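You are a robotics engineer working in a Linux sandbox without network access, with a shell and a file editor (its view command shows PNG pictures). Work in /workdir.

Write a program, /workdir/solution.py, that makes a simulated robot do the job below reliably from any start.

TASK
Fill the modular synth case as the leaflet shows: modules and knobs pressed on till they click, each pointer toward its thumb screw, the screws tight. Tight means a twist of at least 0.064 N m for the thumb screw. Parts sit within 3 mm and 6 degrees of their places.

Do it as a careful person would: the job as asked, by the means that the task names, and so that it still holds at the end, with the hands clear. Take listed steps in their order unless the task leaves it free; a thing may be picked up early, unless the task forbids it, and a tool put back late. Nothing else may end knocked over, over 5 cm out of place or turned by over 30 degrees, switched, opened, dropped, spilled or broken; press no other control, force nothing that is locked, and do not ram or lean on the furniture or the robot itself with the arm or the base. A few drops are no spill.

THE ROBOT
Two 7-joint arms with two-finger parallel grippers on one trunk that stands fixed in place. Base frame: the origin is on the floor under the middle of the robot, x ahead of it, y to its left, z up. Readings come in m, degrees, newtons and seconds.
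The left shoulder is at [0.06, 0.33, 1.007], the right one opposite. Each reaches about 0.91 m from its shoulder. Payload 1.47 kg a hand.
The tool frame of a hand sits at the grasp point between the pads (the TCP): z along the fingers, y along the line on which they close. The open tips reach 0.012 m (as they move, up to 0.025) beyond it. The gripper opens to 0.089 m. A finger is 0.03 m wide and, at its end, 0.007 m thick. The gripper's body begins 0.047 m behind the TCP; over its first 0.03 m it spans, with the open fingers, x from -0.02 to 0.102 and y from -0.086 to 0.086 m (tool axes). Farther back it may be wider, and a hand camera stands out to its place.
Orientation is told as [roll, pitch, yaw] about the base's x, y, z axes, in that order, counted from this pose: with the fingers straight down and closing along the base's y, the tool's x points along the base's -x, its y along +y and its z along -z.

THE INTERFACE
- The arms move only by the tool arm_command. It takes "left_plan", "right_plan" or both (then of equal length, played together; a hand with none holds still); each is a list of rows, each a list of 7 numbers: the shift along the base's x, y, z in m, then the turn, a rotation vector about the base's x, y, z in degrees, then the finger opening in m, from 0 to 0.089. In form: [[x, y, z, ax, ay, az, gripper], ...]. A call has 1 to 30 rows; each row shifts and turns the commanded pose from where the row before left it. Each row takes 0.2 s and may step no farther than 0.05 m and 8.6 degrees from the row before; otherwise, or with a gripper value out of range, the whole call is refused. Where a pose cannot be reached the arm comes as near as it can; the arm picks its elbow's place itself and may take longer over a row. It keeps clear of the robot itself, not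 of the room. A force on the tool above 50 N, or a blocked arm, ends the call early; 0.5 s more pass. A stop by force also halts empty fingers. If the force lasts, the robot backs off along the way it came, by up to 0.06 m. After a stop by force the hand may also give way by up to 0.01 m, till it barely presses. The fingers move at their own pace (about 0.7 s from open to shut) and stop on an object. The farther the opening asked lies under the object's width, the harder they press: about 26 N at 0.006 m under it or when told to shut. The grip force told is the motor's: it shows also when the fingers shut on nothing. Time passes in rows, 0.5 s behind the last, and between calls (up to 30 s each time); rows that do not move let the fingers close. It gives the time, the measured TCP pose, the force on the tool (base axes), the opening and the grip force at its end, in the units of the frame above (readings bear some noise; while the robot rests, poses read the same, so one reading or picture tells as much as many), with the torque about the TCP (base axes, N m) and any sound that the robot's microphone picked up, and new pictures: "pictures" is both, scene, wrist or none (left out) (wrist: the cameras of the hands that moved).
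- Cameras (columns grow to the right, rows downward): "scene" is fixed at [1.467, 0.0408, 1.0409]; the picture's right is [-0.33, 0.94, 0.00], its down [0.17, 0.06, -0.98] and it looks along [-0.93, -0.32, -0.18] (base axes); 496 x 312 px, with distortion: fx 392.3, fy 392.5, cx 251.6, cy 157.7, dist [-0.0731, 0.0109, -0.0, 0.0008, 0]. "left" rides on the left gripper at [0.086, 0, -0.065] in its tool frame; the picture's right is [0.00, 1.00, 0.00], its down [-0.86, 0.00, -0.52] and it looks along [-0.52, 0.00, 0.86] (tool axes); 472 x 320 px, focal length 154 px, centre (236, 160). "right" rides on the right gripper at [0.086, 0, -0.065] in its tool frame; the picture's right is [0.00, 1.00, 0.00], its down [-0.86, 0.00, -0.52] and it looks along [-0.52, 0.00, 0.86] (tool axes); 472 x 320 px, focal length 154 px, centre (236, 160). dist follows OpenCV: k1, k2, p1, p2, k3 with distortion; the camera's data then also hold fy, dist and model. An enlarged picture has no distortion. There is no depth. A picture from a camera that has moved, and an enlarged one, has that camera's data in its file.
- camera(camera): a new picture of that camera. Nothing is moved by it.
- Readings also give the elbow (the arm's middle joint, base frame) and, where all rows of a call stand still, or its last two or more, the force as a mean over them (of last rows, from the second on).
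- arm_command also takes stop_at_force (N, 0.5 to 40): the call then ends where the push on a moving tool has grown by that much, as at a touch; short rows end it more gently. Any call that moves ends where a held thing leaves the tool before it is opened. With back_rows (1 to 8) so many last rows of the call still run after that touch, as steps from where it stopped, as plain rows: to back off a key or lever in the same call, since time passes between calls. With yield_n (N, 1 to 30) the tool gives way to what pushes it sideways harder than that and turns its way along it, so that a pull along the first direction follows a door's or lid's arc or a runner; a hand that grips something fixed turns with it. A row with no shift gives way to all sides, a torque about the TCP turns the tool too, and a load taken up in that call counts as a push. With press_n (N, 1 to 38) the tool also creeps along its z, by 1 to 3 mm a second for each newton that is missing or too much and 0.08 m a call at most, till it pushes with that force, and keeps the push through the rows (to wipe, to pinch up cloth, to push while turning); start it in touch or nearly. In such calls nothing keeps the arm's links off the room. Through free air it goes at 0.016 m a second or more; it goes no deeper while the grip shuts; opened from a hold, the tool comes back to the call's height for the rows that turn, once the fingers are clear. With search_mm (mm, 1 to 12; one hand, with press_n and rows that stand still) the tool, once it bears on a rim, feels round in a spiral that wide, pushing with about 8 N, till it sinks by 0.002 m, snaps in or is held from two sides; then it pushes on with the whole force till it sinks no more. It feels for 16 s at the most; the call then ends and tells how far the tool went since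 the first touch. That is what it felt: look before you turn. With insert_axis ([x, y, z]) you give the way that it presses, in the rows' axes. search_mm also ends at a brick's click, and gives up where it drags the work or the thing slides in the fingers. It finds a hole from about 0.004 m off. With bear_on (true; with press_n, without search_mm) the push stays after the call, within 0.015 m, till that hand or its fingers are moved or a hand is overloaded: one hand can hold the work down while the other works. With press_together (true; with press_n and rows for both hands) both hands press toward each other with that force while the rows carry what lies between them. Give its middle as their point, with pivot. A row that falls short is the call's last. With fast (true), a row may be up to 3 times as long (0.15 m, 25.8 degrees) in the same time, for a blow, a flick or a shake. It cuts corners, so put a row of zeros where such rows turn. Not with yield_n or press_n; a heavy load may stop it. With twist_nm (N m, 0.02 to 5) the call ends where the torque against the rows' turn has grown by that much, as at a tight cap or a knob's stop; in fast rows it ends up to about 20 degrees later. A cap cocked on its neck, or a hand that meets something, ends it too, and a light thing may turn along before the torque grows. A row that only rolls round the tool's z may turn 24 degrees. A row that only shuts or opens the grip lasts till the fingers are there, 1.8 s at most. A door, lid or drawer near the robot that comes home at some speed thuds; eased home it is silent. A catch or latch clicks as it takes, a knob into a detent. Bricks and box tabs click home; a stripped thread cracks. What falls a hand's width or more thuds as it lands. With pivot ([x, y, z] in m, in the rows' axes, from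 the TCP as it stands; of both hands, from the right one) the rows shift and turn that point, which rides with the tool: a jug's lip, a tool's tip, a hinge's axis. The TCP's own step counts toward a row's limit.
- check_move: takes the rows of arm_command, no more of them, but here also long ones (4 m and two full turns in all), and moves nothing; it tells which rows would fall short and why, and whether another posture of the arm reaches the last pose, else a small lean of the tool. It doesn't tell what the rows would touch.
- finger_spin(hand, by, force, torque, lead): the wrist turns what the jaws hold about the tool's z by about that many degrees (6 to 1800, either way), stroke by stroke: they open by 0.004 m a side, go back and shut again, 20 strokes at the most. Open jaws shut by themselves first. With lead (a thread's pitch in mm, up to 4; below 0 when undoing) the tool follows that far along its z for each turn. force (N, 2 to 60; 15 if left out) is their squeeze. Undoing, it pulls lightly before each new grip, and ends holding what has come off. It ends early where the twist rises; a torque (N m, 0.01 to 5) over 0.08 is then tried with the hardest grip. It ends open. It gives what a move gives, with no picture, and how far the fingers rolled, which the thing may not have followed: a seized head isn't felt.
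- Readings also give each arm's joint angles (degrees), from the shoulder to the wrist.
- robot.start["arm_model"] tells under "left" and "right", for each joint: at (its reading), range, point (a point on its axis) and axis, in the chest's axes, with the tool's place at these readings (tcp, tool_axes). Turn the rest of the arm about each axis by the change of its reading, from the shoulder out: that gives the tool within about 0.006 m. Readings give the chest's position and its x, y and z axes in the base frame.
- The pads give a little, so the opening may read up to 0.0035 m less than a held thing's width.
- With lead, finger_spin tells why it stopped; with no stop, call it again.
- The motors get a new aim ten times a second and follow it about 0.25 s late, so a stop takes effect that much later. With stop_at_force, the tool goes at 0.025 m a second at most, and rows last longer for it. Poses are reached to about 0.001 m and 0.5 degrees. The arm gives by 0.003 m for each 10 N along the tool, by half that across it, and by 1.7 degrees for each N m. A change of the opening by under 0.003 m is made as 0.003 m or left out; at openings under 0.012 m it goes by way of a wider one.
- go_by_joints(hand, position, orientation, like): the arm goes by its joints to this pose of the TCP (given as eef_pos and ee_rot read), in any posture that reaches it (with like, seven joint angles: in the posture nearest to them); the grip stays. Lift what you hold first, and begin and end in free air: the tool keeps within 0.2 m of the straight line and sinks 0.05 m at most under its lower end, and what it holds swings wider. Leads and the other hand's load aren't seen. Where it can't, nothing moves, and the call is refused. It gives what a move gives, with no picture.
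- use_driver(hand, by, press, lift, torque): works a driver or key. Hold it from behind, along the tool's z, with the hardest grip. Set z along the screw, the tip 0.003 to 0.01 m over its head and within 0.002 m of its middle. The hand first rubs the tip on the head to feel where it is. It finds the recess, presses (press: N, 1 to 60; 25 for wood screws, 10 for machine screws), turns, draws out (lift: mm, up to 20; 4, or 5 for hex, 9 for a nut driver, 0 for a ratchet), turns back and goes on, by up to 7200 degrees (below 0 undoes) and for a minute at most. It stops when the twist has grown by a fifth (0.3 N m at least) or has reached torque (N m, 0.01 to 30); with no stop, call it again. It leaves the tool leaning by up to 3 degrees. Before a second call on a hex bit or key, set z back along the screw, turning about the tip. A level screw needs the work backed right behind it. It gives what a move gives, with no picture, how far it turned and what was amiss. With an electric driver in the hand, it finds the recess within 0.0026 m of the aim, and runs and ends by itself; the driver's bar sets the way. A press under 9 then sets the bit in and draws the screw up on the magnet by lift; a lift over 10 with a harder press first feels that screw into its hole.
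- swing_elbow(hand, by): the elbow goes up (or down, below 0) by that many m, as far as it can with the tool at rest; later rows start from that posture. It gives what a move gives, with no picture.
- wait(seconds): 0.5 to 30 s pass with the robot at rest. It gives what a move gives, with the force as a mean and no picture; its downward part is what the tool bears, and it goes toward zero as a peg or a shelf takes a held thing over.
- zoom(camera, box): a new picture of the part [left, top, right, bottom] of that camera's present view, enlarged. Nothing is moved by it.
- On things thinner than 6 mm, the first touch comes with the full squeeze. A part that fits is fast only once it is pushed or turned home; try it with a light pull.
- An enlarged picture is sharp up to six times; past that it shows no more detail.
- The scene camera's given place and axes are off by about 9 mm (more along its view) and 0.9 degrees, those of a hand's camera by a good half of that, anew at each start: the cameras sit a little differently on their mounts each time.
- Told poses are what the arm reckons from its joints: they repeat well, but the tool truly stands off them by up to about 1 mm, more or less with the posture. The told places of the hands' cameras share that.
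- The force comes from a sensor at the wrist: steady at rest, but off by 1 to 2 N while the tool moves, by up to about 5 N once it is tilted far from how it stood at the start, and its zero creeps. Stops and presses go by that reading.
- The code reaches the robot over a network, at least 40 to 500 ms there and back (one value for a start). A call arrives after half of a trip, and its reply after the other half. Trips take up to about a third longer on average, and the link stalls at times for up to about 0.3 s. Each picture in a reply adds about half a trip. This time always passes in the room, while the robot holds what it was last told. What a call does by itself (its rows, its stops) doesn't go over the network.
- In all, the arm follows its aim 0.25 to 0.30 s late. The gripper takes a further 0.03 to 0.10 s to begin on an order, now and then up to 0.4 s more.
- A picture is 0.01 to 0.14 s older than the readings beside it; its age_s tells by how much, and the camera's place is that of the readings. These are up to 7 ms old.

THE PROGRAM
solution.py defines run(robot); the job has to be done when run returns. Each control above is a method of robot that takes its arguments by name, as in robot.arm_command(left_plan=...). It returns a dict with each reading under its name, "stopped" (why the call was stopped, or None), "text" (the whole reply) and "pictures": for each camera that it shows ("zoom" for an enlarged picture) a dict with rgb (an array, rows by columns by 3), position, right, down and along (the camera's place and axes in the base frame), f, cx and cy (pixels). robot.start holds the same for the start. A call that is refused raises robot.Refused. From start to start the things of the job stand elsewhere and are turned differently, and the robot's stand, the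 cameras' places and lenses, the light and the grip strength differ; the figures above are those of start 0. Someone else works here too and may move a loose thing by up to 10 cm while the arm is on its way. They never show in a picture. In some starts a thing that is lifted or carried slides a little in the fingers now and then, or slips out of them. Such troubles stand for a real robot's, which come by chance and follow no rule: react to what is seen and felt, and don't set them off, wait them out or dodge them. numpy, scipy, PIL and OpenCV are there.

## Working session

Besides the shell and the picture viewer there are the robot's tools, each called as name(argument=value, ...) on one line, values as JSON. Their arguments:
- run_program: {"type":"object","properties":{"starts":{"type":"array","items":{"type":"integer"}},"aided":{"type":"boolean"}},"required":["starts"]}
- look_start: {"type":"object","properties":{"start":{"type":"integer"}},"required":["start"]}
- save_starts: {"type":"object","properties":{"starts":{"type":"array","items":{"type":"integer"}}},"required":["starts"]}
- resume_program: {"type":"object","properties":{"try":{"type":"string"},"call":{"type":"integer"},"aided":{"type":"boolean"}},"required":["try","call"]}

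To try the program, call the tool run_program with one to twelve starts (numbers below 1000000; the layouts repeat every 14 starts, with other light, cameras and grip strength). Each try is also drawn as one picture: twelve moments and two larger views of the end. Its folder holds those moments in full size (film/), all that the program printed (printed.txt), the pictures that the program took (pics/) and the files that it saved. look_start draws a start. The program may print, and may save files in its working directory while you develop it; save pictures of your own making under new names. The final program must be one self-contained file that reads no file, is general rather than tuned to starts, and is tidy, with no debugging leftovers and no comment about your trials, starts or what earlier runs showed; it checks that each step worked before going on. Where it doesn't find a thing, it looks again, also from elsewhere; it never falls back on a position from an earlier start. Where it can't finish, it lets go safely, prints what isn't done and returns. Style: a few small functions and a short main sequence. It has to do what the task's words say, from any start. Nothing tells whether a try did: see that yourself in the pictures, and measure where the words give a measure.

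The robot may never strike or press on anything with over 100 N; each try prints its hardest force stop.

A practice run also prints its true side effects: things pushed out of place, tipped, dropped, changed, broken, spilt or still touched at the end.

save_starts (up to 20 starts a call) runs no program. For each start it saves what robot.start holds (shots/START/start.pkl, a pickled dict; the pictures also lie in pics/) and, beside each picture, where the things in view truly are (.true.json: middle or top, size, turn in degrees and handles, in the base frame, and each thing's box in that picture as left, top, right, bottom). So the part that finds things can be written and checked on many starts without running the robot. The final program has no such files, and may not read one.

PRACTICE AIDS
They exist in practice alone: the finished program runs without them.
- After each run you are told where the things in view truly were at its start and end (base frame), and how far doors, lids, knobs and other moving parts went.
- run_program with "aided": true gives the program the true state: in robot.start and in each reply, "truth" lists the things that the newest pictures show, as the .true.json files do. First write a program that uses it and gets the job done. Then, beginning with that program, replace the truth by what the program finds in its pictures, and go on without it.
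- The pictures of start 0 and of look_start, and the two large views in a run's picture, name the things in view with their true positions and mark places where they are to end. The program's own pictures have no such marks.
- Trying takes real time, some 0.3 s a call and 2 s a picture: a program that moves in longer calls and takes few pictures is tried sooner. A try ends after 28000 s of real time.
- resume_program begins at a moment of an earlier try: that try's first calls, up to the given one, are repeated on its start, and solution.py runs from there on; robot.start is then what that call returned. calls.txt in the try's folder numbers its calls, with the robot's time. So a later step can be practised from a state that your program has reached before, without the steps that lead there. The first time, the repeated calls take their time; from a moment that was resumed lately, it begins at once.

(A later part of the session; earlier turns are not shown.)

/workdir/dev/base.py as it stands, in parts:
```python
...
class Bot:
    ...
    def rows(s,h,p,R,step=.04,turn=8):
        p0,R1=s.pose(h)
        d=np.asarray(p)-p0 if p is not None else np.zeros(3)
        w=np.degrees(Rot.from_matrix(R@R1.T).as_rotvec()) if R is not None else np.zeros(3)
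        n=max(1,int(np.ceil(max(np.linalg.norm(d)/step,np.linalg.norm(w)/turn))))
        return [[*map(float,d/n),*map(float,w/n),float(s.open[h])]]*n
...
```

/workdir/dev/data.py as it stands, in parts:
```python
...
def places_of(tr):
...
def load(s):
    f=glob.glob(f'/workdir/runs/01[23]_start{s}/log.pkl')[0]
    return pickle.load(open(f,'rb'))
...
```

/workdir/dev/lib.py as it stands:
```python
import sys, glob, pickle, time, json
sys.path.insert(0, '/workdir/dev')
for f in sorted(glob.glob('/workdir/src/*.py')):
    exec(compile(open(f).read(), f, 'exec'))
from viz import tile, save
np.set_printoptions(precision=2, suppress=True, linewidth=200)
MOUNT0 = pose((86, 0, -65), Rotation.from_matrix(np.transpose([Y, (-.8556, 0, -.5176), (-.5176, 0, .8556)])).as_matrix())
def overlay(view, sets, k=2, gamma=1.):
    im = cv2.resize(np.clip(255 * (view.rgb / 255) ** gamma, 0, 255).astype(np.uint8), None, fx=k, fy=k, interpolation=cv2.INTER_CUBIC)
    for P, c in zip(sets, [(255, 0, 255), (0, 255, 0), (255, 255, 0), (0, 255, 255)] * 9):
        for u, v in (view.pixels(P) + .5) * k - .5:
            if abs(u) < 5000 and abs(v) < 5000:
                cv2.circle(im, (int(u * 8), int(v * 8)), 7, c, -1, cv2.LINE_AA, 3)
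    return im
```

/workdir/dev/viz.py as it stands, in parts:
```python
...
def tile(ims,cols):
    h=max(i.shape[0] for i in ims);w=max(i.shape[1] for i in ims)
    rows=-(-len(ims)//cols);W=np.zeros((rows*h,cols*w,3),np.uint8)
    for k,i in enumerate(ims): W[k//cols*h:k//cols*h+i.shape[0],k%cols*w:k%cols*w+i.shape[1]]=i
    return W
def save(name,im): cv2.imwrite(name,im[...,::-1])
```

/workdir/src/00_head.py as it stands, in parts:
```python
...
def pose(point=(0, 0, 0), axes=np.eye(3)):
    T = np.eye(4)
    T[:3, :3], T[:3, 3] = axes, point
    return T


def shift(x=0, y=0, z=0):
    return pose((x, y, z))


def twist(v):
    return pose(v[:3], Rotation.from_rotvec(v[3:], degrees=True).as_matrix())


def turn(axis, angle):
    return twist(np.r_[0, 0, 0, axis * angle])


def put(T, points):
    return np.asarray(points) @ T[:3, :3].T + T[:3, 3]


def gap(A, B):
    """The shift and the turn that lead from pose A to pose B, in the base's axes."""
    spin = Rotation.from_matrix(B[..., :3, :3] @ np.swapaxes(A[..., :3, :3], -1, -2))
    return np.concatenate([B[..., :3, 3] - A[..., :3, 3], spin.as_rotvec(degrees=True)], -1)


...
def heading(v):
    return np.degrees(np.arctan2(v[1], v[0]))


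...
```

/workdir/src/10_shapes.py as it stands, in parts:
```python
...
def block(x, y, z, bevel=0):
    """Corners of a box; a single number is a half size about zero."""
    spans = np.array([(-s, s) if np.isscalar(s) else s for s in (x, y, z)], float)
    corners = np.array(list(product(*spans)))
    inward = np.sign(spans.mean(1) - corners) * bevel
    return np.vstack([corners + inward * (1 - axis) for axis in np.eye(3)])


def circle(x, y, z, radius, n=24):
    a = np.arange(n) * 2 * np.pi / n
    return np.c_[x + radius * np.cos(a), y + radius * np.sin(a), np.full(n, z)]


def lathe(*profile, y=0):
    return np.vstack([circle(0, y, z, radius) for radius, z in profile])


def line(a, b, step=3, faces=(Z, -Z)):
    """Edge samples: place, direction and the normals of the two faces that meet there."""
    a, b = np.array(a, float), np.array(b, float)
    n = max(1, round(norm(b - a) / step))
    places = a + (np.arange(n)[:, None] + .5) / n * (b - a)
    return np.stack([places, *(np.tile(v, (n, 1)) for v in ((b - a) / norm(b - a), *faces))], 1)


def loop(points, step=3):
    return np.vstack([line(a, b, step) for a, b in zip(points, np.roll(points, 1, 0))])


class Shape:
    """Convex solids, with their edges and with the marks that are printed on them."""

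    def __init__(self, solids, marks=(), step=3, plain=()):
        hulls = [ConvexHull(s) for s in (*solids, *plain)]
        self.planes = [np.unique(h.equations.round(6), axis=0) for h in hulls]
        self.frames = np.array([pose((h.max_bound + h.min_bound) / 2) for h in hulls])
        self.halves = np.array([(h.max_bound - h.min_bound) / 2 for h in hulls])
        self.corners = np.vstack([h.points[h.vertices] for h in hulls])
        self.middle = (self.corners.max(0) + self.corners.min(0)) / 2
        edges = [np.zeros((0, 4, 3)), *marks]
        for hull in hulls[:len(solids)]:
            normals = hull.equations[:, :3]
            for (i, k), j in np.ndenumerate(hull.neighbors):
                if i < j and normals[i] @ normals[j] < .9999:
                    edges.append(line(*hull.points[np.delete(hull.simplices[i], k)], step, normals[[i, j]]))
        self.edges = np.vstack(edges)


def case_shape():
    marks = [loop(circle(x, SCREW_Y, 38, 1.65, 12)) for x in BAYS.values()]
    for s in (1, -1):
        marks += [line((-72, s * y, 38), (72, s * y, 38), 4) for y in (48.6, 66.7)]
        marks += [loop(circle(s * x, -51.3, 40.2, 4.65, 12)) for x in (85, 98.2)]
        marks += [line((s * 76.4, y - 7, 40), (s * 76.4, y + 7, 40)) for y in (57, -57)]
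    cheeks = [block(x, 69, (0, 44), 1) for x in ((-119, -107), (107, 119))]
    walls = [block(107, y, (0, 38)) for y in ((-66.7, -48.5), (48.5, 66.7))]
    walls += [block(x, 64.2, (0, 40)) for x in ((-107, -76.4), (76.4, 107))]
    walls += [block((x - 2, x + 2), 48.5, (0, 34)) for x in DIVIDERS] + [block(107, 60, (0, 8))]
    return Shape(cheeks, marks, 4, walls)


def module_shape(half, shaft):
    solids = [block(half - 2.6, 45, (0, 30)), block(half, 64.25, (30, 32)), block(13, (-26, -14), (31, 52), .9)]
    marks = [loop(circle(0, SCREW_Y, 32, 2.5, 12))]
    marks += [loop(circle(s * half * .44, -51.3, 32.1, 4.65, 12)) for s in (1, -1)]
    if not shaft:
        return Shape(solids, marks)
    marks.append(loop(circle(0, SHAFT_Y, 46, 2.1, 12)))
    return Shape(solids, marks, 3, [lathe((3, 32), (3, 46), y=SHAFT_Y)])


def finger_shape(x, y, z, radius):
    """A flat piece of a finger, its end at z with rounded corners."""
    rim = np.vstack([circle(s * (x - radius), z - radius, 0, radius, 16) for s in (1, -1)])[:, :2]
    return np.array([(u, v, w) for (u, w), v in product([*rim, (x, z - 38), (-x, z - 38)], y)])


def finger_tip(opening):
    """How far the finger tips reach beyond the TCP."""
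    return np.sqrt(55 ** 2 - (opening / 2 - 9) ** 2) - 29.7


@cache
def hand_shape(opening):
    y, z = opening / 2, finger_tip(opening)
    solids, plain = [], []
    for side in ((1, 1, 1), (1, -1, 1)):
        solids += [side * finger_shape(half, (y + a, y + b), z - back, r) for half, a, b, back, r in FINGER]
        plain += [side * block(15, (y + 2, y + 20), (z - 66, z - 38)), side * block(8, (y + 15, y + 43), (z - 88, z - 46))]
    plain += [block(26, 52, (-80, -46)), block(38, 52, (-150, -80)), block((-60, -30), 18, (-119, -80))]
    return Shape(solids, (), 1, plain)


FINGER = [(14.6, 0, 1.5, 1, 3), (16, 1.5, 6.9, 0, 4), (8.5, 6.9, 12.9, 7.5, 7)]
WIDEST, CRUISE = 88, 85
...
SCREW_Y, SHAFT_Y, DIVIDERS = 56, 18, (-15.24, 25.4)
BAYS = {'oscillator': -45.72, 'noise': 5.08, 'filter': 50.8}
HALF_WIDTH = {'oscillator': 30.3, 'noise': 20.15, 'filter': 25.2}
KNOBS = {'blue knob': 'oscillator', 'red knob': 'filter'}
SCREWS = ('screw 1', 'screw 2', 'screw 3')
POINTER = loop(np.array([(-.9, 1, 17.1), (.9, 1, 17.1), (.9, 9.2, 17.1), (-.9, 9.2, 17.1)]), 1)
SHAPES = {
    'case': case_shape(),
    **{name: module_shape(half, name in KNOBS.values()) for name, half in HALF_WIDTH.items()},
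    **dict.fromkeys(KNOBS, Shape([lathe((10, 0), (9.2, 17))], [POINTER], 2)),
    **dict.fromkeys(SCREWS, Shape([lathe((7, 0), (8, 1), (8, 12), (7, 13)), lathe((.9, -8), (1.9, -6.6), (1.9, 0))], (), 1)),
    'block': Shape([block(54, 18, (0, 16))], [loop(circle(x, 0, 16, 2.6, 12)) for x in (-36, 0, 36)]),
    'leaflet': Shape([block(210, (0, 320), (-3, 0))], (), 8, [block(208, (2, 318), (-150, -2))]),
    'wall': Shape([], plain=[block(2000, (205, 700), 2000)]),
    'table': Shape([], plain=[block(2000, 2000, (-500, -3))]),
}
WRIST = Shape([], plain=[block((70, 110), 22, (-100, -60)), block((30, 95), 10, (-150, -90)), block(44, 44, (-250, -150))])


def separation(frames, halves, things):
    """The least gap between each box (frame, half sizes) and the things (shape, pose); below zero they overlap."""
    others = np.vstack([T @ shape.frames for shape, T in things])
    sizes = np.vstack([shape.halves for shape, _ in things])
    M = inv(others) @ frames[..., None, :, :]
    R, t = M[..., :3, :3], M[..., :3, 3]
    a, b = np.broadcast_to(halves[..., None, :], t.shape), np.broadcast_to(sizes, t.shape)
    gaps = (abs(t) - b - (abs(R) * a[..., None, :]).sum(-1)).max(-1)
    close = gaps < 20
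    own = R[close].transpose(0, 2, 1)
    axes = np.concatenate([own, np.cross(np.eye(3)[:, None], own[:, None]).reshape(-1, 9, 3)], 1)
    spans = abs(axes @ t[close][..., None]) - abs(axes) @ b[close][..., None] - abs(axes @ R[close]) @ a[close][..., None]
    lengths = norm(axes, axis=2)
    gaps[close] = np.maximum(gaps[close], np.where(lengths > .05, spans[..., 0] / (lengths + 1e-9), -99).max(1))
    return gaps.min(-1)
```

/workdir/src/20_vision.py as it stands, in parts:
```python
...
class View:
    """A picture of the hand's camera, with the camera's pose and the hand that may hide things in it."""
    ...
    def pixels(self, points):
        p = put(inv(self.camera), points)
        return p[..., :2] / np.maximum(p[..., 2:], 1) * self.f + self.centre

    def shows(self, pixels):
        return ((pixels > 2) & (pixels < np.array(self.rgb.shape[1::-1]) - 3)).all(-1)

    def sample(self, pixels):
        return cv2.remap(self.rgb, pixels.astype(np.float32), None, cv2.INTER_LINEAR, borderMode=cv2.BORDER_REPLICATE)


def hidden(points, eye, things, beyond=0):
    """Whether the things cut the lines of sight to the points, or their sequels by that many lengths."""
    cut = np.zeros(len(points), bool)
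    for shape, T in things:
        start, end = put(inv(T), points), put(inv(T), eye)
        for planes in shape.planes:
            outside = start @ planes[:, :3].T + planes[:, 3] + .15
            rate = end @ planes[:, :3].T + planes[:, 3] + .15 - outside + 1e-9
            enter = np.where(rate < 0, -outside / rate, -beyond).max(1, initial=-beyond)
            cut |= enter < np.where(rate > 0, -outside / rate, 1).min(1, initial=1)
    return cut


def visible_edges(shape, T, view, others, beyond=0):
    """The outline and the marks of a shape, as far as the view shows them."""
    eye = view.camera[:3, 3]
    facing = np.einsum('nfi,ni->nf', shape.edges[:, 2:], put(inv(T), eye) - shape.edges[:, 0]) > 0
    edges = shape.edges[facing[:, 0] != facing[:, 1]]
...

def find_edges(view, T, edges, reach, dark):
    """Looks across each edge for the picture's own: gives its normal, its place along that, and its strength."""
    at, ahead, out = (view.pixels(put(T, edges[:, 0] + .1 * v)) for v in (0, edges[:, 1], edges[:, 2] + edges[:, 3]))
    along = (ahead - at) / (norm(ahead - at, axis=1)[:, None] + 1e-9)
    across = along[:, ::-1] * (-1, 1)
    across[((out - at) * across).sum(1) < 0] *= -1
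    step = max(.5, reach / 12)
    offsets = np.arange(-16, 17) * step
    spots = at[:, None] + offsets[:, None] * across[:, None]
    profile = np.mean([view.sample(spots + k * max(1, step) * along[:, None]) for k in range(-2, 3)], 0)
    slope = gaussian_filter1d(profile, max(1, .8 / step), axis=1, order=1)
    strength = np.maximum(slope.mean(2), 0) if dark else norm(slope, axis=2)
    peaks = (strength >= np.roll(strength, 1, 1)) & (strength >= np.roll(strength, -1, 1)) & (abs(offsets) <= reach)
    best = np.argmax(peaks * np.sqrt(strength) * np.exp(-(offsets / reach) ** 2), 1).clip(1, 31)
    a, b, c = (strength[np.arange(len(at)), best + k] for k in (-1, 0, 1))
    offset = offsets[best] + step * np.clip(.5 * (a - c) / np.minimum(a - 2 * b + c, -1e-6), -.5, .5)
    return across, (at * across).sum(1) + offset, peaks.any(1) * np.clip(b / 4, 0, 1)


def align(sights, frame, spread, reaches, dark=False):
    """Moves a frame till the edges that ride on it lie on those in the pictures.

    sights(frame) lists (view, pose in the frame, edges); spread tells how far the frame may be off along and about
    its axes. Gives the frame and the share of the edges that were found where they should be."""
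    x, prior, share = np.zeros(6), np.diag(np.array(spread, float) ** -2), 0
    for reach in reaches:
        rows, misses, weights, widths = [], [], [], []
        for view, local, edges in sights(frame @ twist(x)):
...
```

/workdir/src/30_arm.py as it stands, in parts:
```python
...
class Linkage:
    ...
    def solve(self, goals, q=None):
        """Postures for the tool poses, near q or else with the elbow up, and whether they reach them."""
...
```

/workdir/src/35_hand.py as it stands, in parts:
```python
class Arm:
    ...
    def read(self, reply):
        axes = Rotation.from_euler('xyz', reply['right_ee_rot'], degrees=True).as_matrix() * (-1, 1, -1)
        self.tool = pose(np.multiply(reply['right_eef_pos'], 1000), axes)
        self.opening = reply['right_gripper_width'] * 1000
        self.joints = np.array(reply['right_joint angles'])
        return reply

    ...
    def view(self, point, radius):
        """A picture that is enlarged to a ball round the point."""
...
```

View /workdir/pics/a.png

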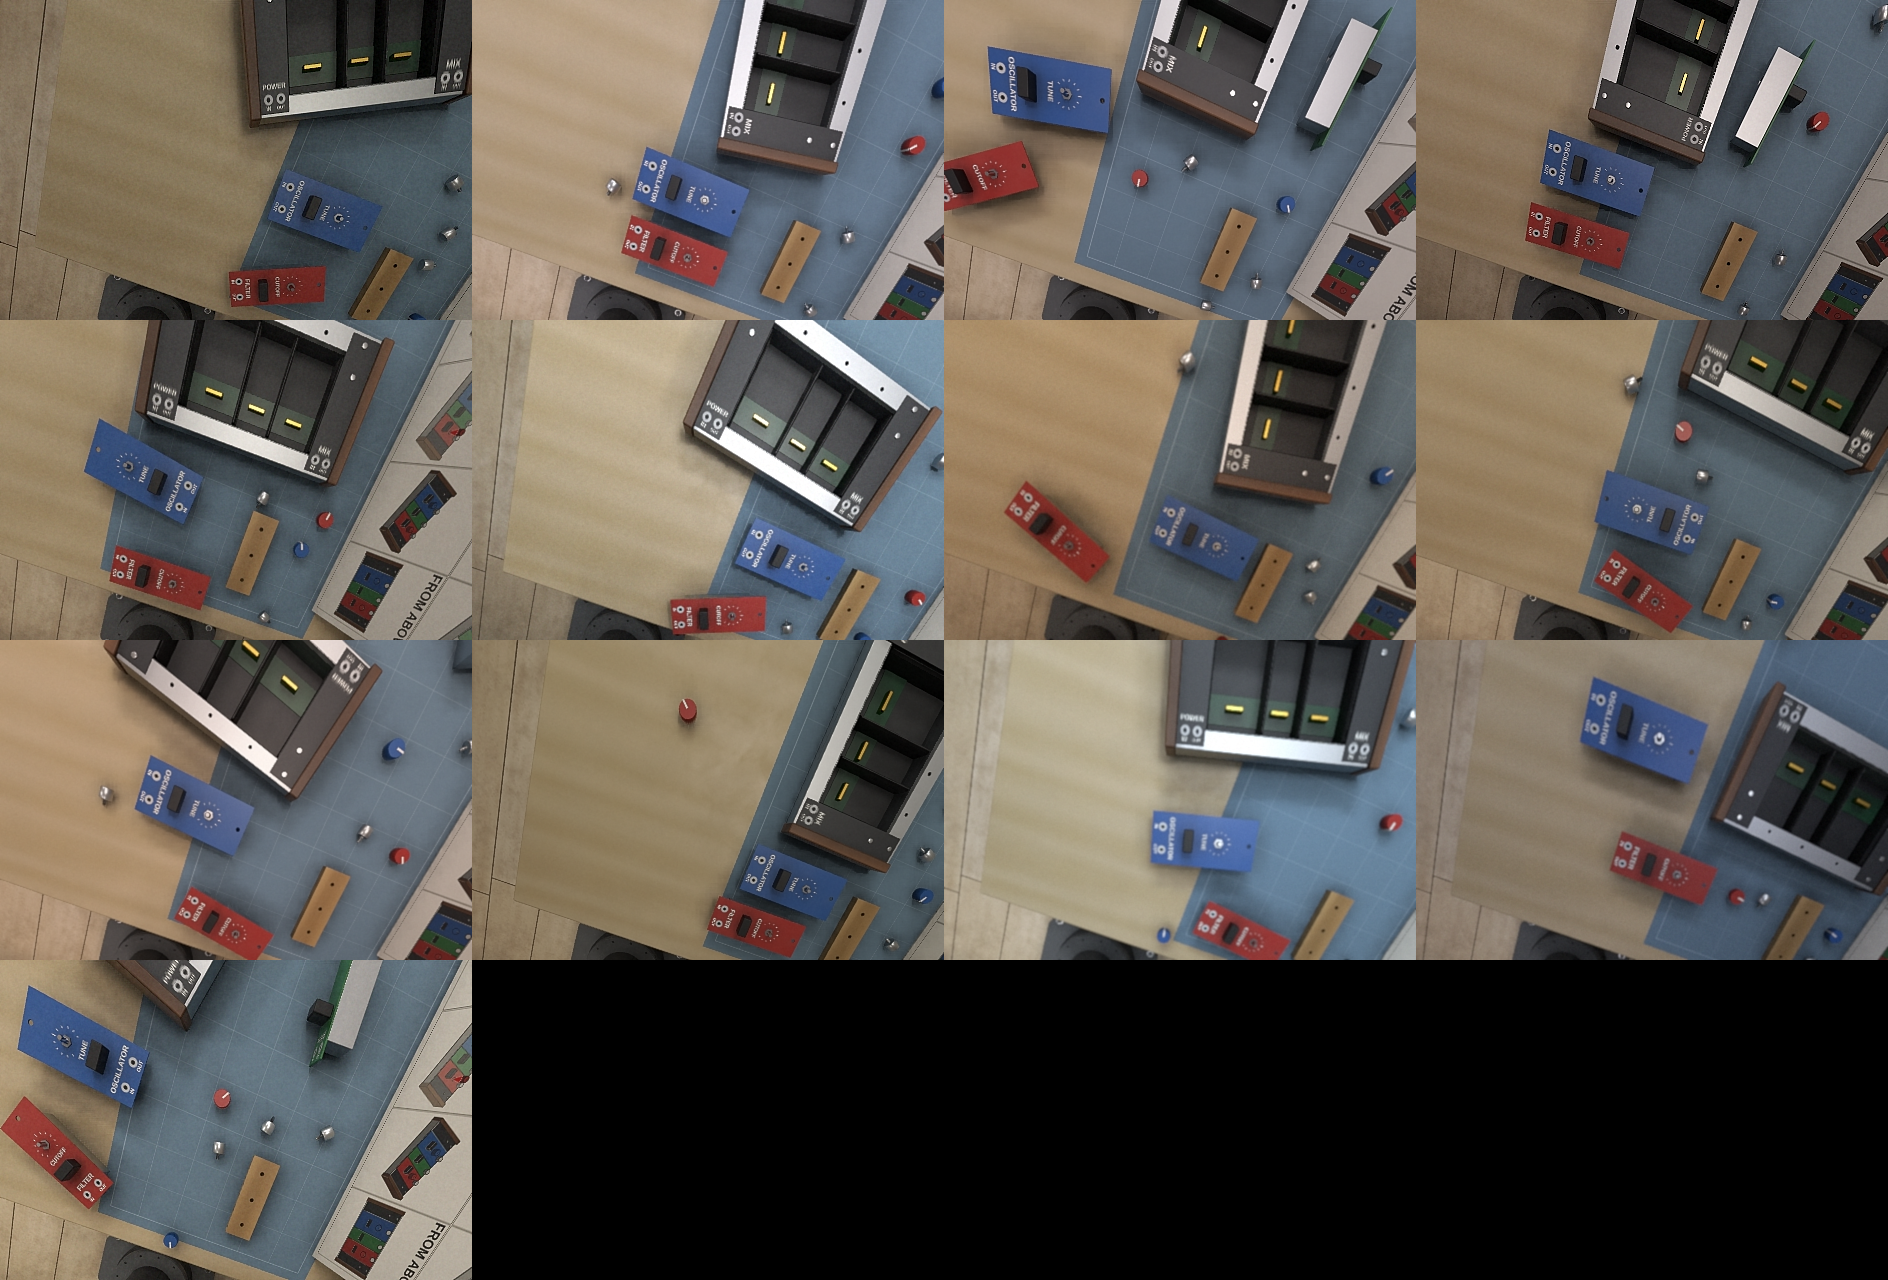

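```bash
cd /workdir && python - <<'EOF'
import re
s=open('src/10_shapes.py').read()
a=s.index('class Shape:');b=s.index('def finger_shape')
s=s[:a]+'''class Shape:
    """Convex solids (colour, corners), with the edges of the sharp ones and with the marks that are printed on them."""

    def __init__(self, sharp, blunt=(), marks=(), step=3):
        self.colours, hulls = zip(*((colour, ConvexHull(corners)) for colour, corners in (*sharp, *blunt)))
        self.planes = [np.unique(h.equations.round(6), axis=0) for h in hulls]
        self.frames = np.array([pose((h.max_bound + h.min_bound) / 2) for h in hulls])
        self.halves = np.array([(h.max_bound - h.min_bound) / 2 for h in hulls])
        self.corners = np.vstack([h.points[h.vertices] for h in hulls])
        self.middle = (self.corners.max(0) + self.corners.min(0)) / 2
        self.radius = norm(self.corners - self.middle, axis=1).max()
        edges = [np.zeros((0, 4, 3)), *marks]
        for hull in hulls[:len(sharp)]:
            normals = hull.equations[:, :3]
            for (i, k), j in np.ndenumerate(hull.neighbors):
                if i < j and normals[i] @ normals[j] < .9999:
                    edges.append(line(*hull.points[np.delete(hull.simplices[i], k)], step, normals[[i, j]]))
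        self.edges = np.vstack(edges)

    def crossings(self, starts, ends):
        """Where the lines from the starts (0) to the ends (1) enter and leave each solid."""
        spans = []
        for planes in self.planes:
            outside = starts @ planes[:, :3].T + planes[:, 3] + .15
            rate = (ends - starts) @ planes[:, :3].T + 1e-9
            spans.append([np.where(rate < 0, -outside / rate, -np.inf).max(1), np.where(rate > 0, -outside / rate, np.inf).min(1)])
        return np.swapaxes(spans, 0, 1)


def case_shape():
    marks = [loop(circle(x, SCREW_Y, 38, 1.65, 12)) for x in BAYS.values()]
    for s in (1, -1):
        marks += [line((-72, s * y, 38), (72, s * y, 38), 4) for y in (48.6, 66.7)]
        marks += [loop(circle(s * x, -51.3, 40.2, 4.65, 12)) for x in (85, 98.2)]
        marks += [line((s * 76.4, y - 7, 40), (s * 76.4, y + 7, 40)) for y in (57, -57)]
    cheeks = [('brown', block(x, 69, (0, 44), 1)) for x in ((-119, -107), (107, 119))]
    walls = [('grey', block(107, y, (0, 38))) for y in ((-66.7, -48.5), (48.5, 66.7))]
    walls += [('black', block(x, 64.2, (0, 40))) for x in ((-107, -76.4), (76.4, 107))]
    walls += [(None, block((x - 2, x + 2), 48.5, (0, 34))) for x in DIVIDERS] + [(None, block(107, 60, (0, 8)))]
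    return Shape(cheeks, walls, marks, 4)


def module_shape(colour, half, shaft):
    sharp = [('grey', block(half - 2.6, 45, (0, 30))), (colour, block(half, 64.25, (30, 32))),
             ('black', block(13, (-26, -14), (31, 52), .9))]
    marks = [loop(circle(0, SCREW_Y, 32, 2.5, 12))]
    marks += [loop(circle(s * half * .44, -51.3, 32.1, 4.65, 12)) for s in (1, -1)]
    return Shape(sharp, [('grey', lathe((3, 32), (3, 46), y=SHAFT_Y))] * shaft, marks)


'''+s[b:]
a=s.index('@cache');b=s.index('FINGER = ')
s=s[:a]+'''@cache
def hand_shape(opening):
    y, z = opening / 2, finger_tip(opening)
    sharp, blunt = [], [block(26, 52, (-80, -46)), block(38, 52, (-150, -80)), block((-60, -30), 18, (-119, -80))]
    for side in ((1, 1, 1), (1, -1, 1)):
        sharp += [side * finger_shape(half, (y + a, y + b), z - back, r) for half, a, b, back, r in FINGER]
        blunt += [side * block(15, (y + 2, y + 20), (z - 66, z - 38)), side * block(8, (y + 15, y + 43), (z - 88, z - 46))]
    return Shape([('black', s) for s in sharp], [('black', s) for s in blunt], (), 1)


'''+s[b:]
a=s.index('HALF_WIDTH');b=s.index('def separation')
s=s[:a]+'''KNOBS = {'blue knob': 'oscillator', 'red knob': 'filter'}
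SCREWS = ('screw 1', 'screw 2', 'screw 3')
POINTER = loop(np.array([(-.9, 1, 17.1), (.9, 1, 17.1), (.9, 9.2, 17.1), (-.9, 9.2, 17.1)]), 1)
SCREW = [('grey', lathe((7, 0), (8, 1), (8, 12), (7, 13))), ('grey', lathe((.9, -8), (1.9, -6.6), (1.9, 0)))]
SHAPES = {
    'leaflet': Shape([('grey', block(210, (0, 320), (-3, 0)))], [(None, block(208, (2, 318), (-150, -2)))], (), 8),
    'case': case_shape(),
    'oscillator': module_shape('blue', 30.3, True),
    'noise': module_shape('green', 20.15, False),
    'filter': module_shape('red', 25.2, True),
    'block': Shape([('brown', block(54, 18, (0, 16)))], (), [loop(circle(x, 0, 16, 2.6, 12)) for x in (-36, 0, 36)]),
    **{name: Shape([(name.split()[0], lathe((10, 0), (9.2, 17)))], (), [POINTER], 2) for name in KNOBS},
    **dict.fromkeys(SCREWS, Shape(SCREW, step=1)),
    'wall': Shape([], [(None, block(2000, (205, 700), 2000))]),
    'table': Shape([], [(None, block(2000, 2000, (-500, -3)))]),
}
WRIST = Shape([], [(None, s) for s in (block((70, 110), 22, (-100, -60)), block((30, 95), 10, (-150, -90)), block(44, 44, (-250, -150)))])


'''+s[b:]
open('src/10_shapes.py','w').write(s)

s=open('src/20_vision.py').read()
a=s.index('def hidden');b=s.index('def find_edges')
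s=s[:a]+'''def hidden(points, eye, things, beyond=0):
    """Whether the things cut the lines of sight to the points, or their sequels by that many lengths."""
    cut = np.zeros(len(points), bool)
    for shape, T in things:
        enter, leave = shape.crossings(put(inv(T), points), put(inv(T), eye))
        cut |= (np.maximum(enter, -beyond) < np.minimum(leave, 1)).any(0)
    return cut


def outline(shape, T, eye, others=(), beyond=0):
    """The outline and the marks of a shape, as far as they can be seen from the eye."""
    facing = np.einsum('nfi,ni->nf', shape.edges[:, 2:], put(inv(T), eye) - shape.edges[:, 0]) > 0
    edges = shape.edges[facing[:, 0] != facing[:, 1]]
    return edges[~hidden(put(T, edges[:, 0]), eye, [(shape, T), *others], beyond)]


'''+s[b:]
a=s.index('def align')
s=s[:a]+'''def align(scene, spread, reaches):
    """Finds the unknowns that put the edges of shapes on those in the pictures, and the share of edges that agree.

    scene(x) lists (view, shape, pose, things that may hide it); spread tells how far each unknown may be from zero."""
    x, prior, share = np.zeros(len(spread)), np.diag(np.array(spread, float) ** -2), 0
    for reach in reaches:
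        found = []
        for (view, shape, T, others), *nudged in zip(scene(x), *(scene(x + d) for d in np.eye(len(x)) * .01)):
            eye, fingers = view.camera[:3, 3], shape is view.hand[0]
            edges = outline(shape, T, eye, others, 3 * fingers)
            edges = edges[view.shows(view.pixels(put(T, edges[:, 0])))]
            if len(edges) > 4:
                width = max(2, reach * view.f / norm(put(T, edges[:, 0].mean(0)) - eye))
                across, target, weight = find_edges(view, T, edges, width, fingers)
                places = np.array([(view.pixels(put(P, edges[:, 0])) * across).sum(1) for P in (T, *(n[2] for n in nudged))])
                found.append(((places[1:] - places[0]).T / .01, places[0] - target, weight, np.full(len(edges), width)))
        if not found:
            return x, 0
        J, miss, weight, width = (np.concatenate(v) for v in zip(*found))
        step = np.zeros(len(x))
        for softness in (.6, .6, .3, .3, .3):
            w = weight / (1 + ((miss + J @ step) / (softness * width)) ** 2) ** 2 / (width / 2) ** 2
            step = np.linalg.solve(J.T @ (J * w[:, None]) + prior, -J.T @ (w * miss) - prior @ x)
        x += step
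        share = np.mean(np.minimum(2 * weight, 1) * (abs(miss + J @ step) < width / 2))
    return x, share


def fit(shape, T, views, others, spread, reaches, axes=np.eye(4)):
    """Refines the pose of a thing in some views; spread is told along and about the axes given."""
    frame = pose(put(T, shape.middle), axes[:3, :3])
    local = inv(frame) @ T
    x, share = align(lambda x: [(v, shape, frame @ twist(x) @ local, [v.hand, *others]) for v in views], spread, reaches)
    return frame @ twist(x) @ local, share


'''
open('src/20_vision.py','w').write(s)
EOF
cat >> dev/data.py <<'EOF'
def cal(D):
    L=[l for l in D['log'] if l['tag']=='fing'];M=L[0]['mount']
    views=[View(l,M,(hand_shape(l['opening']),np.eye(4))) for l in L]
    x,share=align(lambda x:[(v,v.hand[0],M@inv(M@twist(x)),[]) for v in views],[5]*3+[.3]*3,(12,8,8,4,4,2,2,1,1,.5,.5,.3,.3))
    return M@twist(x)
def views_of(D,M,tag):
    return [View(l,l['tool']@M,(hand_shape(round(l['opening'],1)),l['tool'])) for l in D['log'] if l['tag']==tag or l['tag'][0]==tag]
EOF
cat > dev/t.py <<'EOF'
from data import *
def flat(view,grid):
    px=view.pixels(grid)
    return view.sample(px),view.shows(px)
for s in range(13):
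    D=load(s);M=cal(D);V=views_of(D,M,'survey')
    t=time.time();out=[]
    zs=np.arange(620,900,4)
    for z in zs:
        grid=np.stack(np.broadcast_arrays(np.arange(360,1000,3.)[:,None],np.arange(-560,260,3.),z),-1)
        F=[]
        for v in V:
            im,ok=flat(v,grid);g=np.log(im+10)
            h=g-cv2.GaussianBlur(g,(0,0),3);h=cv2.GaussianBlur(h,(0,0),.8)
            F.append(np.tanh(h/.02)*ok[...,None])
        F=np.array(F);out.append((F.sum(0)**2-(F**2).sum(0)).mean())
    out=np.array(out);o=np.argsort(-out)[:6]
    print(s,zs[o],out[o],round(time.time()-t,1))
EOF
python dev/t.py
```

```text
0 [748 740 744 736 732 752] [2.15 2.14 2.14 2.08 2.01 2.  ] 2.2
1 [744 736 740 748 732 752] [2.35 2.32 2.31 2.29 2.29 2.26] 2.2
2 [736 740 732 744 728 748] [2.51 2.48 2.45 2.43 2.39 2.32] 2.1
3 [740 752 748 744 756 732] [2.45 2.44 2.43 2.42 2.38 2.35] 2.1
4 [744 740 748 736 752 732] [2.97 2.9  2.89 2.83 2.74 2.61] 2.1
5 [744 748 740 752 736 756] [2.3  2.27 2.25 2.24 2.19 2.18] 2.2
6 [736 732 740 744 728 748] [2.58 2.58 2.53 2.52 2.47 2.47] 2.1
7 [740 736 744 732 748 752] [2.55 2.51 2.5  2.41 2.4  2.26] 2.2
8 [744 748 740 752 736 756] [2.34 2.33 2.26 2.23 2.19 2.15] 2.1
9 [736 732 740 728 744 748] [2.26 2.24 2.19 2.19 2.11 2.08] 2.1
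10 [744 740 748 736 752 732] [2.29 2.28 2.27 2.24 2.23 2.18] 2.2
11 [732 736 740 744 728 748] [2.59 2.59 2.56 2.5  2.48 2.4 ] 2.2
12 [740 736 744 732 728 748] [2.57 2.56 2.56 2.54 2.38 2.33] 2.2
```

```bash
cd /workdir && cat > dev/t.py <<'EOF'
from data import *
for s in range(13):
    D=load(s);M=cal(D);V=views_of(D,M,'survey')
    for res,sg,k in((3,1,.01),(2,1,.01),(2,2,.005)):
      t=time.time();out=[]
      zs=np.arange(690,790,3)
      for z in zs:
        grid=np.stack(np.broadcast_arrays(np.arange(360,1000,res)[:,None],np.arange(-560,260,res),z),-1)*1.
        F=[]
        for v in V:
            px=v.pixels(grid);g=np.log(v.sample(px).mean(2)+10)
            h=cv2.GaussianBlur(g,(0,0),.7)-cv2.GaussianBlur(g,(0,0),sg)
            F.append(np.tanh(h/k*3)*v.shows(px))
        F=np.array(F);out.append((F.sum(0)**2-(F**2).sum(0)).mean())
      out=np.array(out);o=np.argsort(-out)[:3]
      print(s,zs[o],out[o],np.median(out).round(2),end=' | ')
    print()
EOF
python dev/t.py
```

```text
0 [741 735 732] [0.98 0.94 0.93] 0.59 | 0 [732 735 744] [0.59 0.57 0.55] 0.35 | 0 [735 738 741] [1.44 1.42 1.4 ] 0.89 | 
1 [729 732 726] [1.37 1.32 1.3 ] 1.01 | 1 [729 732 726] [1.01 0.91 0.87] 0.63 | 1 [729 732 726] [2.43 2.38 2.29] 1.63 | 
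2 [729 732 726] [1.68 1.39 1.36] 0.93 | 2 [729 732 726] [1.19 1.08 0.91] 0.57 | 2 [729 732 726] [2.68 2.62 2.42] 1.45 | 
3 [729 732 735] [1.39 1.23 1.18] 0.95 | 3 [729 732 726] [1.16 0.9  0.81] 0.58 | 3 [729 732 735] [2.01 1.88 1.84] 1.34 | 
4 [729 741 744] [1.41 1.39 1.36] 0.99 | 4 [729 732 726] [0.96 0.89 0.87] 0.65 | 4 [732 744 735] [1.96 1.96 1.94] 1.3 | 
5 [729 732 735] [1.26 1.26 1.2 ] 0.88 | 5 [732 729 735] [0.86 0.85 0.75] 0.51 | 5 [732 729 735] [2.01 1.96 1.89] 1.3 | 
6 [732 729 735] [1.69 1.67 1.52] 0.99 | 6 [729 732 735] [1.15 1.14 0.98] 0.62 | 6 [732 729 735] [2.56 2.5  2.35] 1.45 | 
7 [729 732 735] [1.37 1.33 1.29] 0.82 | 7 [729 732 735] [0.94 0.87 0.75] 0.51 | 7 [732 729 735] [2.19 2.18 2.08] 1.23 | 
8 [732 735 729] [1.21 1.18 1.16] 0.74 | 8 [732 729 735] [0.84 0.79 0.72] 0.47 | 8 [732 729 735] [2.31 2.2  2.18] 1.29 | 
9 [732 729 735] [1.31 1.27 1.21] 0.89 | 9 [732 729 735] [0.81 0.8  0.73] 0.57 | 9 [729 732 726] [2.8  2.75 2.73] 1.64 | 
10 [729 732 735] [1.37 1.34 1.31] 0.96 | 10 [729 732 726] [0.91 0.86 0.84] 0.61 | 10 [729 732 726] [2.56 2.49 2.48] 1.62 | 
11 [732 729 735] [1.55 1.54 1.4 ] 0.94 | 11 [729 732 735] [0.93 0.92 0.8 ] 0.55 | 11 [729 732 735] [2.54 2.53 2.39] 1.47 | 
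12 [729 732 738] [1.5  1.41 1.15] 0.68 | 12 [729 732 726] [1.19 0.95 0.82] 0.44 | 12 [729 732 726] [2.14 1.93 1.81] 1.0 | 
```

```bash
cd /workdir && cat > src/25_chart.py <<'EOF'
# ---------------------------------------------------------------- searching the table

CELL, LAYER = 2.5, 8
COLOURS = ('blue', 'red', 'green', 'brown', 'grey', 'black')


def colour_shares(rgb):
    """How much each pixel looks like each of the colours."""
    r, g, b = np.log(cv2.GaussianBlur(rgb, (0, 0), 1) + 8).transpose(2, 0, 1)
    dark = 3 * (np.median(g) - np.maximum(g, np.maximum(r, b))) - .7
    grey = np.minimum(1.3 - 4 * np.hypot(r - g, b - g), 1 - dark)
    return np.clip(np.stack([2 * (b - r - .4), 2 * (r - g - .35), 4 * (g - np.maximum(r, b)), 3 * (g - b - .15), grey, dark], -1), 0, 1)


def level_grid(shoulder, height):
    """Points that cover the arm's part of the table."""
    x, y = np.meshgrid(np.arange(280, 960, CELL), np.arange(-280, 620, CELL), indexing='ij')
    return np.stack([x + shoulder[0], y + shoulder[1], np.full_like(x, height)], -1)


def table_height(views, shoulder):
    """The height at which the fine patterns of all views lie on each other."""
    def agreement(height):
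        grid, patterns = level_grid(shoulder, height), []
        for view in views:
            pixels = view.pixels(grid)
            shade = np.log(view.sample(pixels).mean(2) + 10)
            patterns.append(np.tanh(300 * (cv2.GaussianBlur(shade, (0, 0), .7) - cv2.GaussianBlur(shade, (0, 0), 1))) * view.shows(pixels))
        return np.mean(np.sum(patterns, 0) ** 2 - np.sum(np.square(patterns), 0))

    rough = max(shoulder[2] - np.arange(120, 450, 10), key=agreement)
    return max(rough + np.arange(-20, 12, 2), key=agreement)


def template(shape, T):
    """What a resting thing shows from above: points, each with a channel of the chart (or an edge's heading) and a weight."""
    eye = np.array([0, 0, 1e5])
    edges = shape.edges[np.ptp(shape.edges[:, 2:] @ T[2, :3] > .02, axis=1, dtype=int) > 0] if False else None


class Chart:
    """What some views show of edges and colours, laid out on level planes over the table."""
EOF
cat > src/25_chart.py <<'EOF'
# ---------------------------------------------------------------- searching the table

CELL, LAYER, LAYERS = 2.5, 8, 9
COLOURS = ('blue', 'red', 'green', 'brown', 'grey', 'black')


def colour_shares(rgb):
    """How much each pixel looks like each of the colours."""
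    r, g, b = np.log(cv2.GaussianBlur(rgb, (0, 0), 1) + 8).transpose(2, 0, 1)
    dark = 3 * (np.median(g) - np.maximum(g, np.maximum(r, b))) - .7
    grey = np.minimum(1.3 - 4 * np.hypot(r - g, b - g), 1 - dark)
    return np.clip(np.stack([2 * (b - r - .4), 2 * (r - g - .35), 4 * (g - np.maximum(r, b)), 3 * (g - b - .15), grey, dark], -1), 0, 1)


def level_grid(shoulder, height):
    """Points that cover the arm's part of the table."""
    x, y = np.meshgrid(np.arange(280, 960, CELL), np.arange(-280, 620, CELL), indexing='ij')
    return np.stack([x + shoulder[0], y + shoulder[1], np.full_like(x, height)], -1)


def table_height(views, shoulder):
    """The height at which the fine patterns of all views lie on each other."""
    def agreement(height):
        grid, patterns = level_grid(shoulder, height), []
        for view in views:
            pixels = view.pixels(grid)
            shade = np.log(view.sample(pixels).mean(2) + 10)
            fine = cv2.GaussianBlur(shade, (0, 0), .7) - cv2.GaussianBlur(shade, (0, 0), 1)
            patterns.append(np.tanh(300 * fine) * view.shows(pixels))
        return np.mean(np.sum(patterns, 0) ** 2 - np.sum(np.square(patterns), 0))

    rough = max(shoulder[2] - np.arange(120, 450, 10), key=agreement)
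    return max(rough + np.arange(-20, 12, 2), key=agreement)


def some(rows, count):
    return rows[np.random.default_rng(0).permutation(len(rows))[:count]]


def top_view(shape, T):
    """What a resting thing shows from above: edge samples, and points of its top with their colours."""
    edges = shape.edges @ T[:3, :3].T + np.outer((1, 0, 0, 0), T[:3, 3])
    edges = edges[((edges[:, 2, 2] > .02) != (edges[:, 3, 2] > .02)) & (abs(edges[:, 1, 2]) < .9) & (edges[:, 0, 2] < 64)]
    edges = edges[~hidden(edges[:, 0], 1e5 * Z, [(shape, T)])]
    corners = put(T, shape.corners)
    floor = np.random.default_rng(0).uniform(corners.min(0), corners.max(0), (600, 3)) * (1, 1, 0)
    enter, leave = shape.crossings(put(inv(T), floor), put(inv(T), floor + Z))
    tops = np.where(enter < leave, leave, -1)
    spots = [np.c_[floor[:, :2], tops.max(0), np.full(600, COLOURS.index(colour))][(tops.argmax(0) == i) & (abs(tops[i] - 32) < 32)][:12]
             for i, colour in enumerate(shape.colours) if colour]
    return some(edges, 50), np.vstack(spots)


class Chart:
    """What some views show of edges and colours, laid out on level planes over the table."""

    def __init__(self, views, shoulder, height):
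        self.grid = level_grid(shoulder, height)
        self.planes = np.zeros((LAYERS, len(COLOURS) + 2, *self.grid.shape[:2]), np.float32)
        seen = np.zeros_like(self.planes[:, :1])
        for view in views:
            pictures = np.log(view.rgb + 15), colour_shares(view.rgb)
            for layer in range(LAYERS):
                pixels = view.pixels(self.grid + layer * LAYER * Z).astype(np.float32)
                shade, colours = (cv2.remap(picture, pixels, None, cv2.INTER_LINEAR) for picture in pictures)
                dx, dy = (cv2.Sobel(cv2.GaussianBlur(shade, (0, 0), .6), -1, k, 1 - k) for k in (0, 1))
                edge = np.stack([dx * dx - dy * dy, 2 * dx * dy, dx * dx + dy * dy]).sum(-1)
                shown = cv2.erode(view.shows(pixels).astype(np.float32), np.ones((5, 5)))
                self.planes[layer] += shown * np.vstack([colours.transpose(2, 0, 1), edge[:2] / (edge[2] + .5)])
                seen[layer] += shown
        self.planes /= seen + .1

    def match(self, shape, rest):
        """For each cell, the best agreement of a thing that rests there, and its yaw."""
        edges, spots = top_view(shape, rest)
        size, pad = self.grid.shape[:2], int(norm(put(rest, shape.corners)[:, :2], axis=1).max() / CELL) + 2
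        planes = np.pad(self.planes, ((0, 0), (0, 0), (pad, pad), (pad, pad)))
        best, yaws = np.zeros(size), np.zeros(size)
        for yaw in np.linspace(0, 360, 2 * int(min(shape.radius, 140) / 2 + 4), endpoint=False):
            double = np.radians(2 * (heading(edges[:, 1].T) + yaw))
            points = put(turn(Z, yaw), np.vstack([spots[:, :3], edges[:, 0], edges[:, 0]]))
            channels = np.r_[spots[:, 3], np.repeat((-2, -1), len(edges))].astype(int)
            weights = np.r_[np.full(len(spots), .5 / len(spots)), np.r_[np.cos(double), np.sin(double)] / -2 / len(edges)]
            score = np.zeros(size, np.float32)
            for (i, j, layer), channel, weight in zip(np.rint(points / (CELL, CELL, LAYER) + (pad, pad, 0)).astype(int), channels, weights):
                cv2.scaleAdd(planes[layer, channel, i:i + size[0], j:j + size[1]], weight, score, score)
            yaws[score > best] = yaw
            best = np.maximum(best, score)
        return best, yaws


EOF
cat >> src/10_shapes.py <<'EOF'
def rests(name):
    """The ways in which a thing can rest on the table."""
    tilts = {'leaflet': [turn(X, 56)], **dict.fromkeys(SCREWS, [turn(Y, 90)]),
             **dict.fromkeys(BAYS, [turn(Y, a) for a in (0, 85, -85)])}.get(name, [np.eye(4)])
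    shape = SHAPES[name]
    lowest = [put(T, shape.corners)[:, 2].min() if name != 'leaflet' else 0 for T in tilts]
    return [shift(z=-z) @ T for T, z in zip(tilts, lowest)]


EOF
cat > dev/t.py <<'EOF'
from data import *
S=np.array([60,-330,1007.])
for s in map(int,sys.argv[1:]):
    D=load(s);M=cal(D);V=views_of(D,M,'survey');P=places_of(D['truth'])
    t=time.time();h=table_height(V,S);t1=time.time();C=Chart(V,S,h);t2=time.time()
    print('==',s,h,round(t1-t,1),round(t2-t1,1))
    for n in list(SHAPES)[:9]:
        out=[]
        for k,R in enumerate(rests(n)):
            b,y=C.match(SHAPES[n],R)
            for _ in range(5 if 'screw' in n else 2):
                i=np.unravel_index(b.argmax(),b.shape);T=shift(*C.grid[i])@turn(Z,y[i])@R
                tr=[P[m] for m in P if m.split()[0]=='screw'] if 'screw' in n else [P[n]]
                mid=SHAPES[n].middle
                d,G=min(((norm(put(T,mid)-put(G,mid)),G) for G in tr),key=lambda k:k[0])
                out.append((round(b[i],2),k,round(d),round(norm(gap(T,G)[3:]))))
                b[norm(C.grid-C.grid[i],axis=2)<20]=0
        print(n,' '.join(f'[{a:.2f} r{k} {d}mm {e}°]' for a,k,d,e in sorted(out)[::-1][:5 if 'screw' in n else 3]))
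    print(round(time.time()-t2,1))
if len(sys.argv)==2:
    save('pics/a.png',tile([(np.clip(C.planes[l,c:c+3].transpose(1,2,0)[::-1,::-1],0,1)*255).astype(np.uint8) for l in (1,4) for c in (0,3,5)],3))
EOF
python dev/t.py 8
```

```text
== 8 731.0 2.5 0.9
leaflet [0.71 r0 304mm 180°] [0.70 r0 300mm 180°]
case [0.58 r0 2mm 179°] [0.43 r0 30mm 178°]
oscillator [0.60 r2 358mm 101°] [0.57 r0 1mm 1°] [0.51 r1 371mm 133°]
noise [0.69 r2 3mm 0°] [0.56 r1 197mm 173°] [0.55 r2 226mm 127°]
filter [0.79 r0 2mm 1°] [0.60 r2 428mm 99°] [0.55 r1 578mm 155°]
block [0.69 r0 1mm 0°] [0.45 r0 35mm 0°]
blue knob [0.29 r0 314mm 45°] [0.29 r0 4mm 9°]
red knob [0.61 r0 157mm 20°] [0.58 r0 376mm 56°]
screw 1 [0.65 r0 5mm 96°] [0.64 r0 5mm 80°] [0.61 r0 169mm 114°] [0.60 r0 174mm 138°] [0.60 r0 171mm 82°]
2.0
```

View /workdir/pics/a.png

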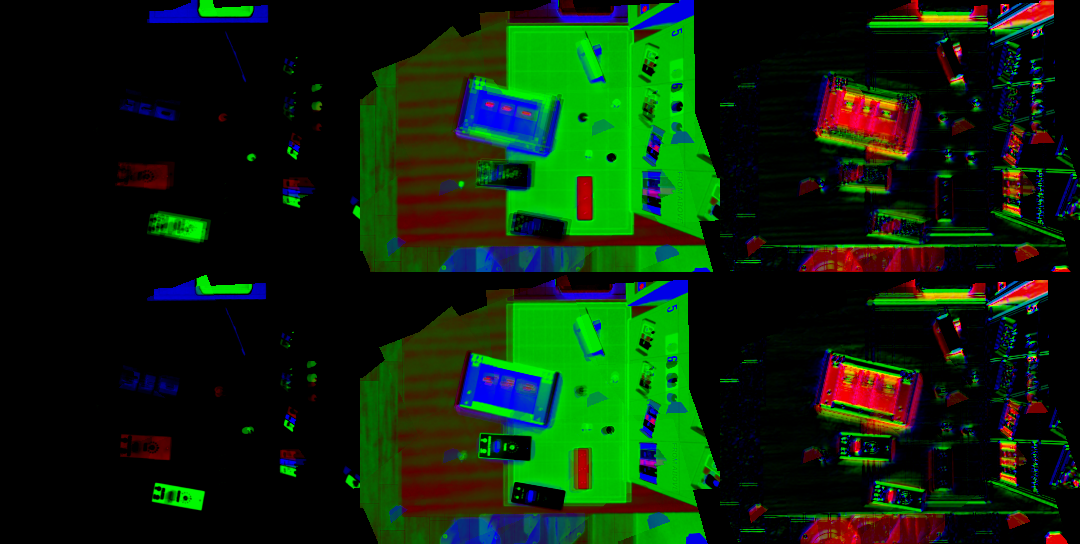

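```bash
cd /workdir && cat > dev/t.py <<'EOF'
from data import *
for s in range(13):
    D=load(s);M=cal(D);V=views_of(D,M,'survey');P=places_of(D['truth'])
    px=np.log(np.vstack([v.rgb[::4,::4].reshape(-1,3) for v in V])+8)
    white=np.median(px[px.min(1)>np.percentile(px.min(1),96)],0)
    def col(p):
        out=[]
        for v in V:
            q=v.pixels(np.array([[p]]))
            if v.shows(q).all(): out.append(np.log(v.sample(q)[0,0]+8)-white)
        c=np.median(out,0);return '%5.2f %5.2f %5.2f'%(c[0]-c[1],c[2]-c[1],c[1])
    b=P['block']
    print(s,'%5.2f %5.2f'%(white[0]-white[1],white[2]-white[1]),'sd %.2f'%np.std(px[:,0]-px[:,2]),'|mat',col(put(b,(-70,0,0))),'|leaf',col(put(P['leaflet'],(0,6,0))),'|osc',col(put(P['oscillator'],(20,45,32))),'|fil',col(put(P['filter'],(15,45,32))),'|bk',col(put(P['blue knob'],(0,-4,17))),'|blk',col(put(b,(18,0,16))),'|scr',col(put(P['screw 1'],(0,0,6))))
EOF
python dev/t.py
```

```text
0  0.06 -0.14 sd 0.29 |mat -0.21  0.20 -0.50 |leaf -0.00  0.06 -0.72 |osc -0.33  0.50 -0.72 |fil  0.90  0.06 -1.21 |bk -0.50  0.59 -0.89 |blk  0.17 -0.28 -0.61 |scr -0.16  0.13 -0.98
1  0.04 -0.01 sd 0.29 |mat -0.16  0.14 -0.48 |leaf  0.00  0.00 -0.17 |osc -0.35  0.47 -0.64 |fil  0.83 -0.03 -1.01 |bk -0.28  0.41 -0.51 |blk  0.22 -0.35 -0.50 |scr -0.04  0.07 -0.22
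2  0.04  0.02 sd 0.30 |mat -0.16  0.10 -0.44 |leaf  0.01 -0.05 -0.27 |osc -0.29  0.40 -0.63 |fil  0.90 -0.06 -1.11 |bk -0.37  0.44 -0.68 |blk  0.23 -0.37 -0.57 |scr -0.09  0.06 -0.72
3  0.04 -0.01 sd 0.30 |mat -0.16  0.11 -0.58 |leaf  0.04 -0.04 -0.32 |osc -0.24  0.40 -0.77 |fil  0.86 -0.06 -1.20 |bk -0.50  0.49 -1.03 |blk  0.25 -0.37 -0.65 |scr -0.10  0.06 -0.98
4  0.04 -0.05 sd 0.29 |mat -0.17  0.10 -0.67 |leaf  0.03 -0.05 -0.39 |osc -0.31  0.43 -0.64 |fil  0.87 -0.06 -1.16 |bk -0.42  0.46 -0.73 |blk  0.22 -0.35 -0.53 |scr  0.07 -0.11 -1.08
5  0.04  0.01 sd 0.28 |mat -0.22  0.12 -0.49 |leaf -0.04 -0.03 -0.74 |osc -0.41  0.43 -0.77 |fil  0.83 -0.06 -1.30 |bk -0.52  0.49 -0.90 |blk  0.18 -0.36 -0.63 |scr -0.10  0.03 -0.77
6  0.09 -0.10 sd 0.29 |mat -0.17  0.13 -0.56 |leaf  0.01 -0.01 -0.15 |osc -0.35  0.48 -0.73 |fil  0.88 -0.04 -1.14 |bk -0.41  0.47 -0.70 |blk  0.22 -0.35 -0.59 |scr -0.01  0.02 -0.53
7  0.06 -0.08 sd 0.29 |mat -0.18  0.13 -0.45 |leaf -0.00 -0.01 -0.29 |osc -0.28  0.41 -0.63 |fil  0.90 -0.05 -1.23 |bk -0.45  0.50 -0.86 |blk  0.20 -0.33 -0.61 |scr -0.03  0.09 -1.06
8  0.09 -0.07 sd 0.29 |mat -0.17  0.14 -0.42 |leaf -0.02  0.01 -0.18 |osc -0.30  0.42 -0.60 |fil  0.85 -0.04 -1.11 |bk -0.29  0.42 -0.49 |blk  0.19 -0.33 -0.49 |scr -0.01  0.02 -0.44
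9  0.09 -0.16 sd 0.28 |mat -0.25  0.23 -0.58 |leaf -0.06  0.08 -0.25 |osc -0.45  0.57 -0.77 |fil  0.83  0.06 -1.20 |bk -0.48  0.58 -0.78 |blk  0.16 -0.27 -0.64 |scr -0.20  0.21 -0.74
10  0.03 -0.07 sd 0.28 |mat -0.24  0.23 -0.42 |leaf -0.05  0.08 -0.87 |osc -0.42  0.53 -0.61 |fil  0.83  0.04 -1.19 |bk -0.49  0.57 -0.72 |blk  0.16 -0.26 -0.58 |scr -0.11  0.14 -0.64
11  0.01  0.00 sd 0.29 |mat -0.17  0.15 -0.72 |leaf -0.01  0.02 -0.39 |osc -0.35  0.50 -0.63 |fil  0.84  0.01 -1.02 |bk -0.46  0.55 -0.82 |blk  0.21 -0.33 -0.57 |scr -0.00  0.02 -0.45
12  0.05 -0.07 sd 0.30 |mat -0.18  0.14 -0.57 |leaf -0.00 -0.01 -0.12 |osc -0.31  0.47 -0.68 |fil  0.83 -0.02 -1.10 |bk -0.44  0.50 -0.85 |blk  0.22 -0.35 -0.60 |scr -0.01  0.06 -0.22
```

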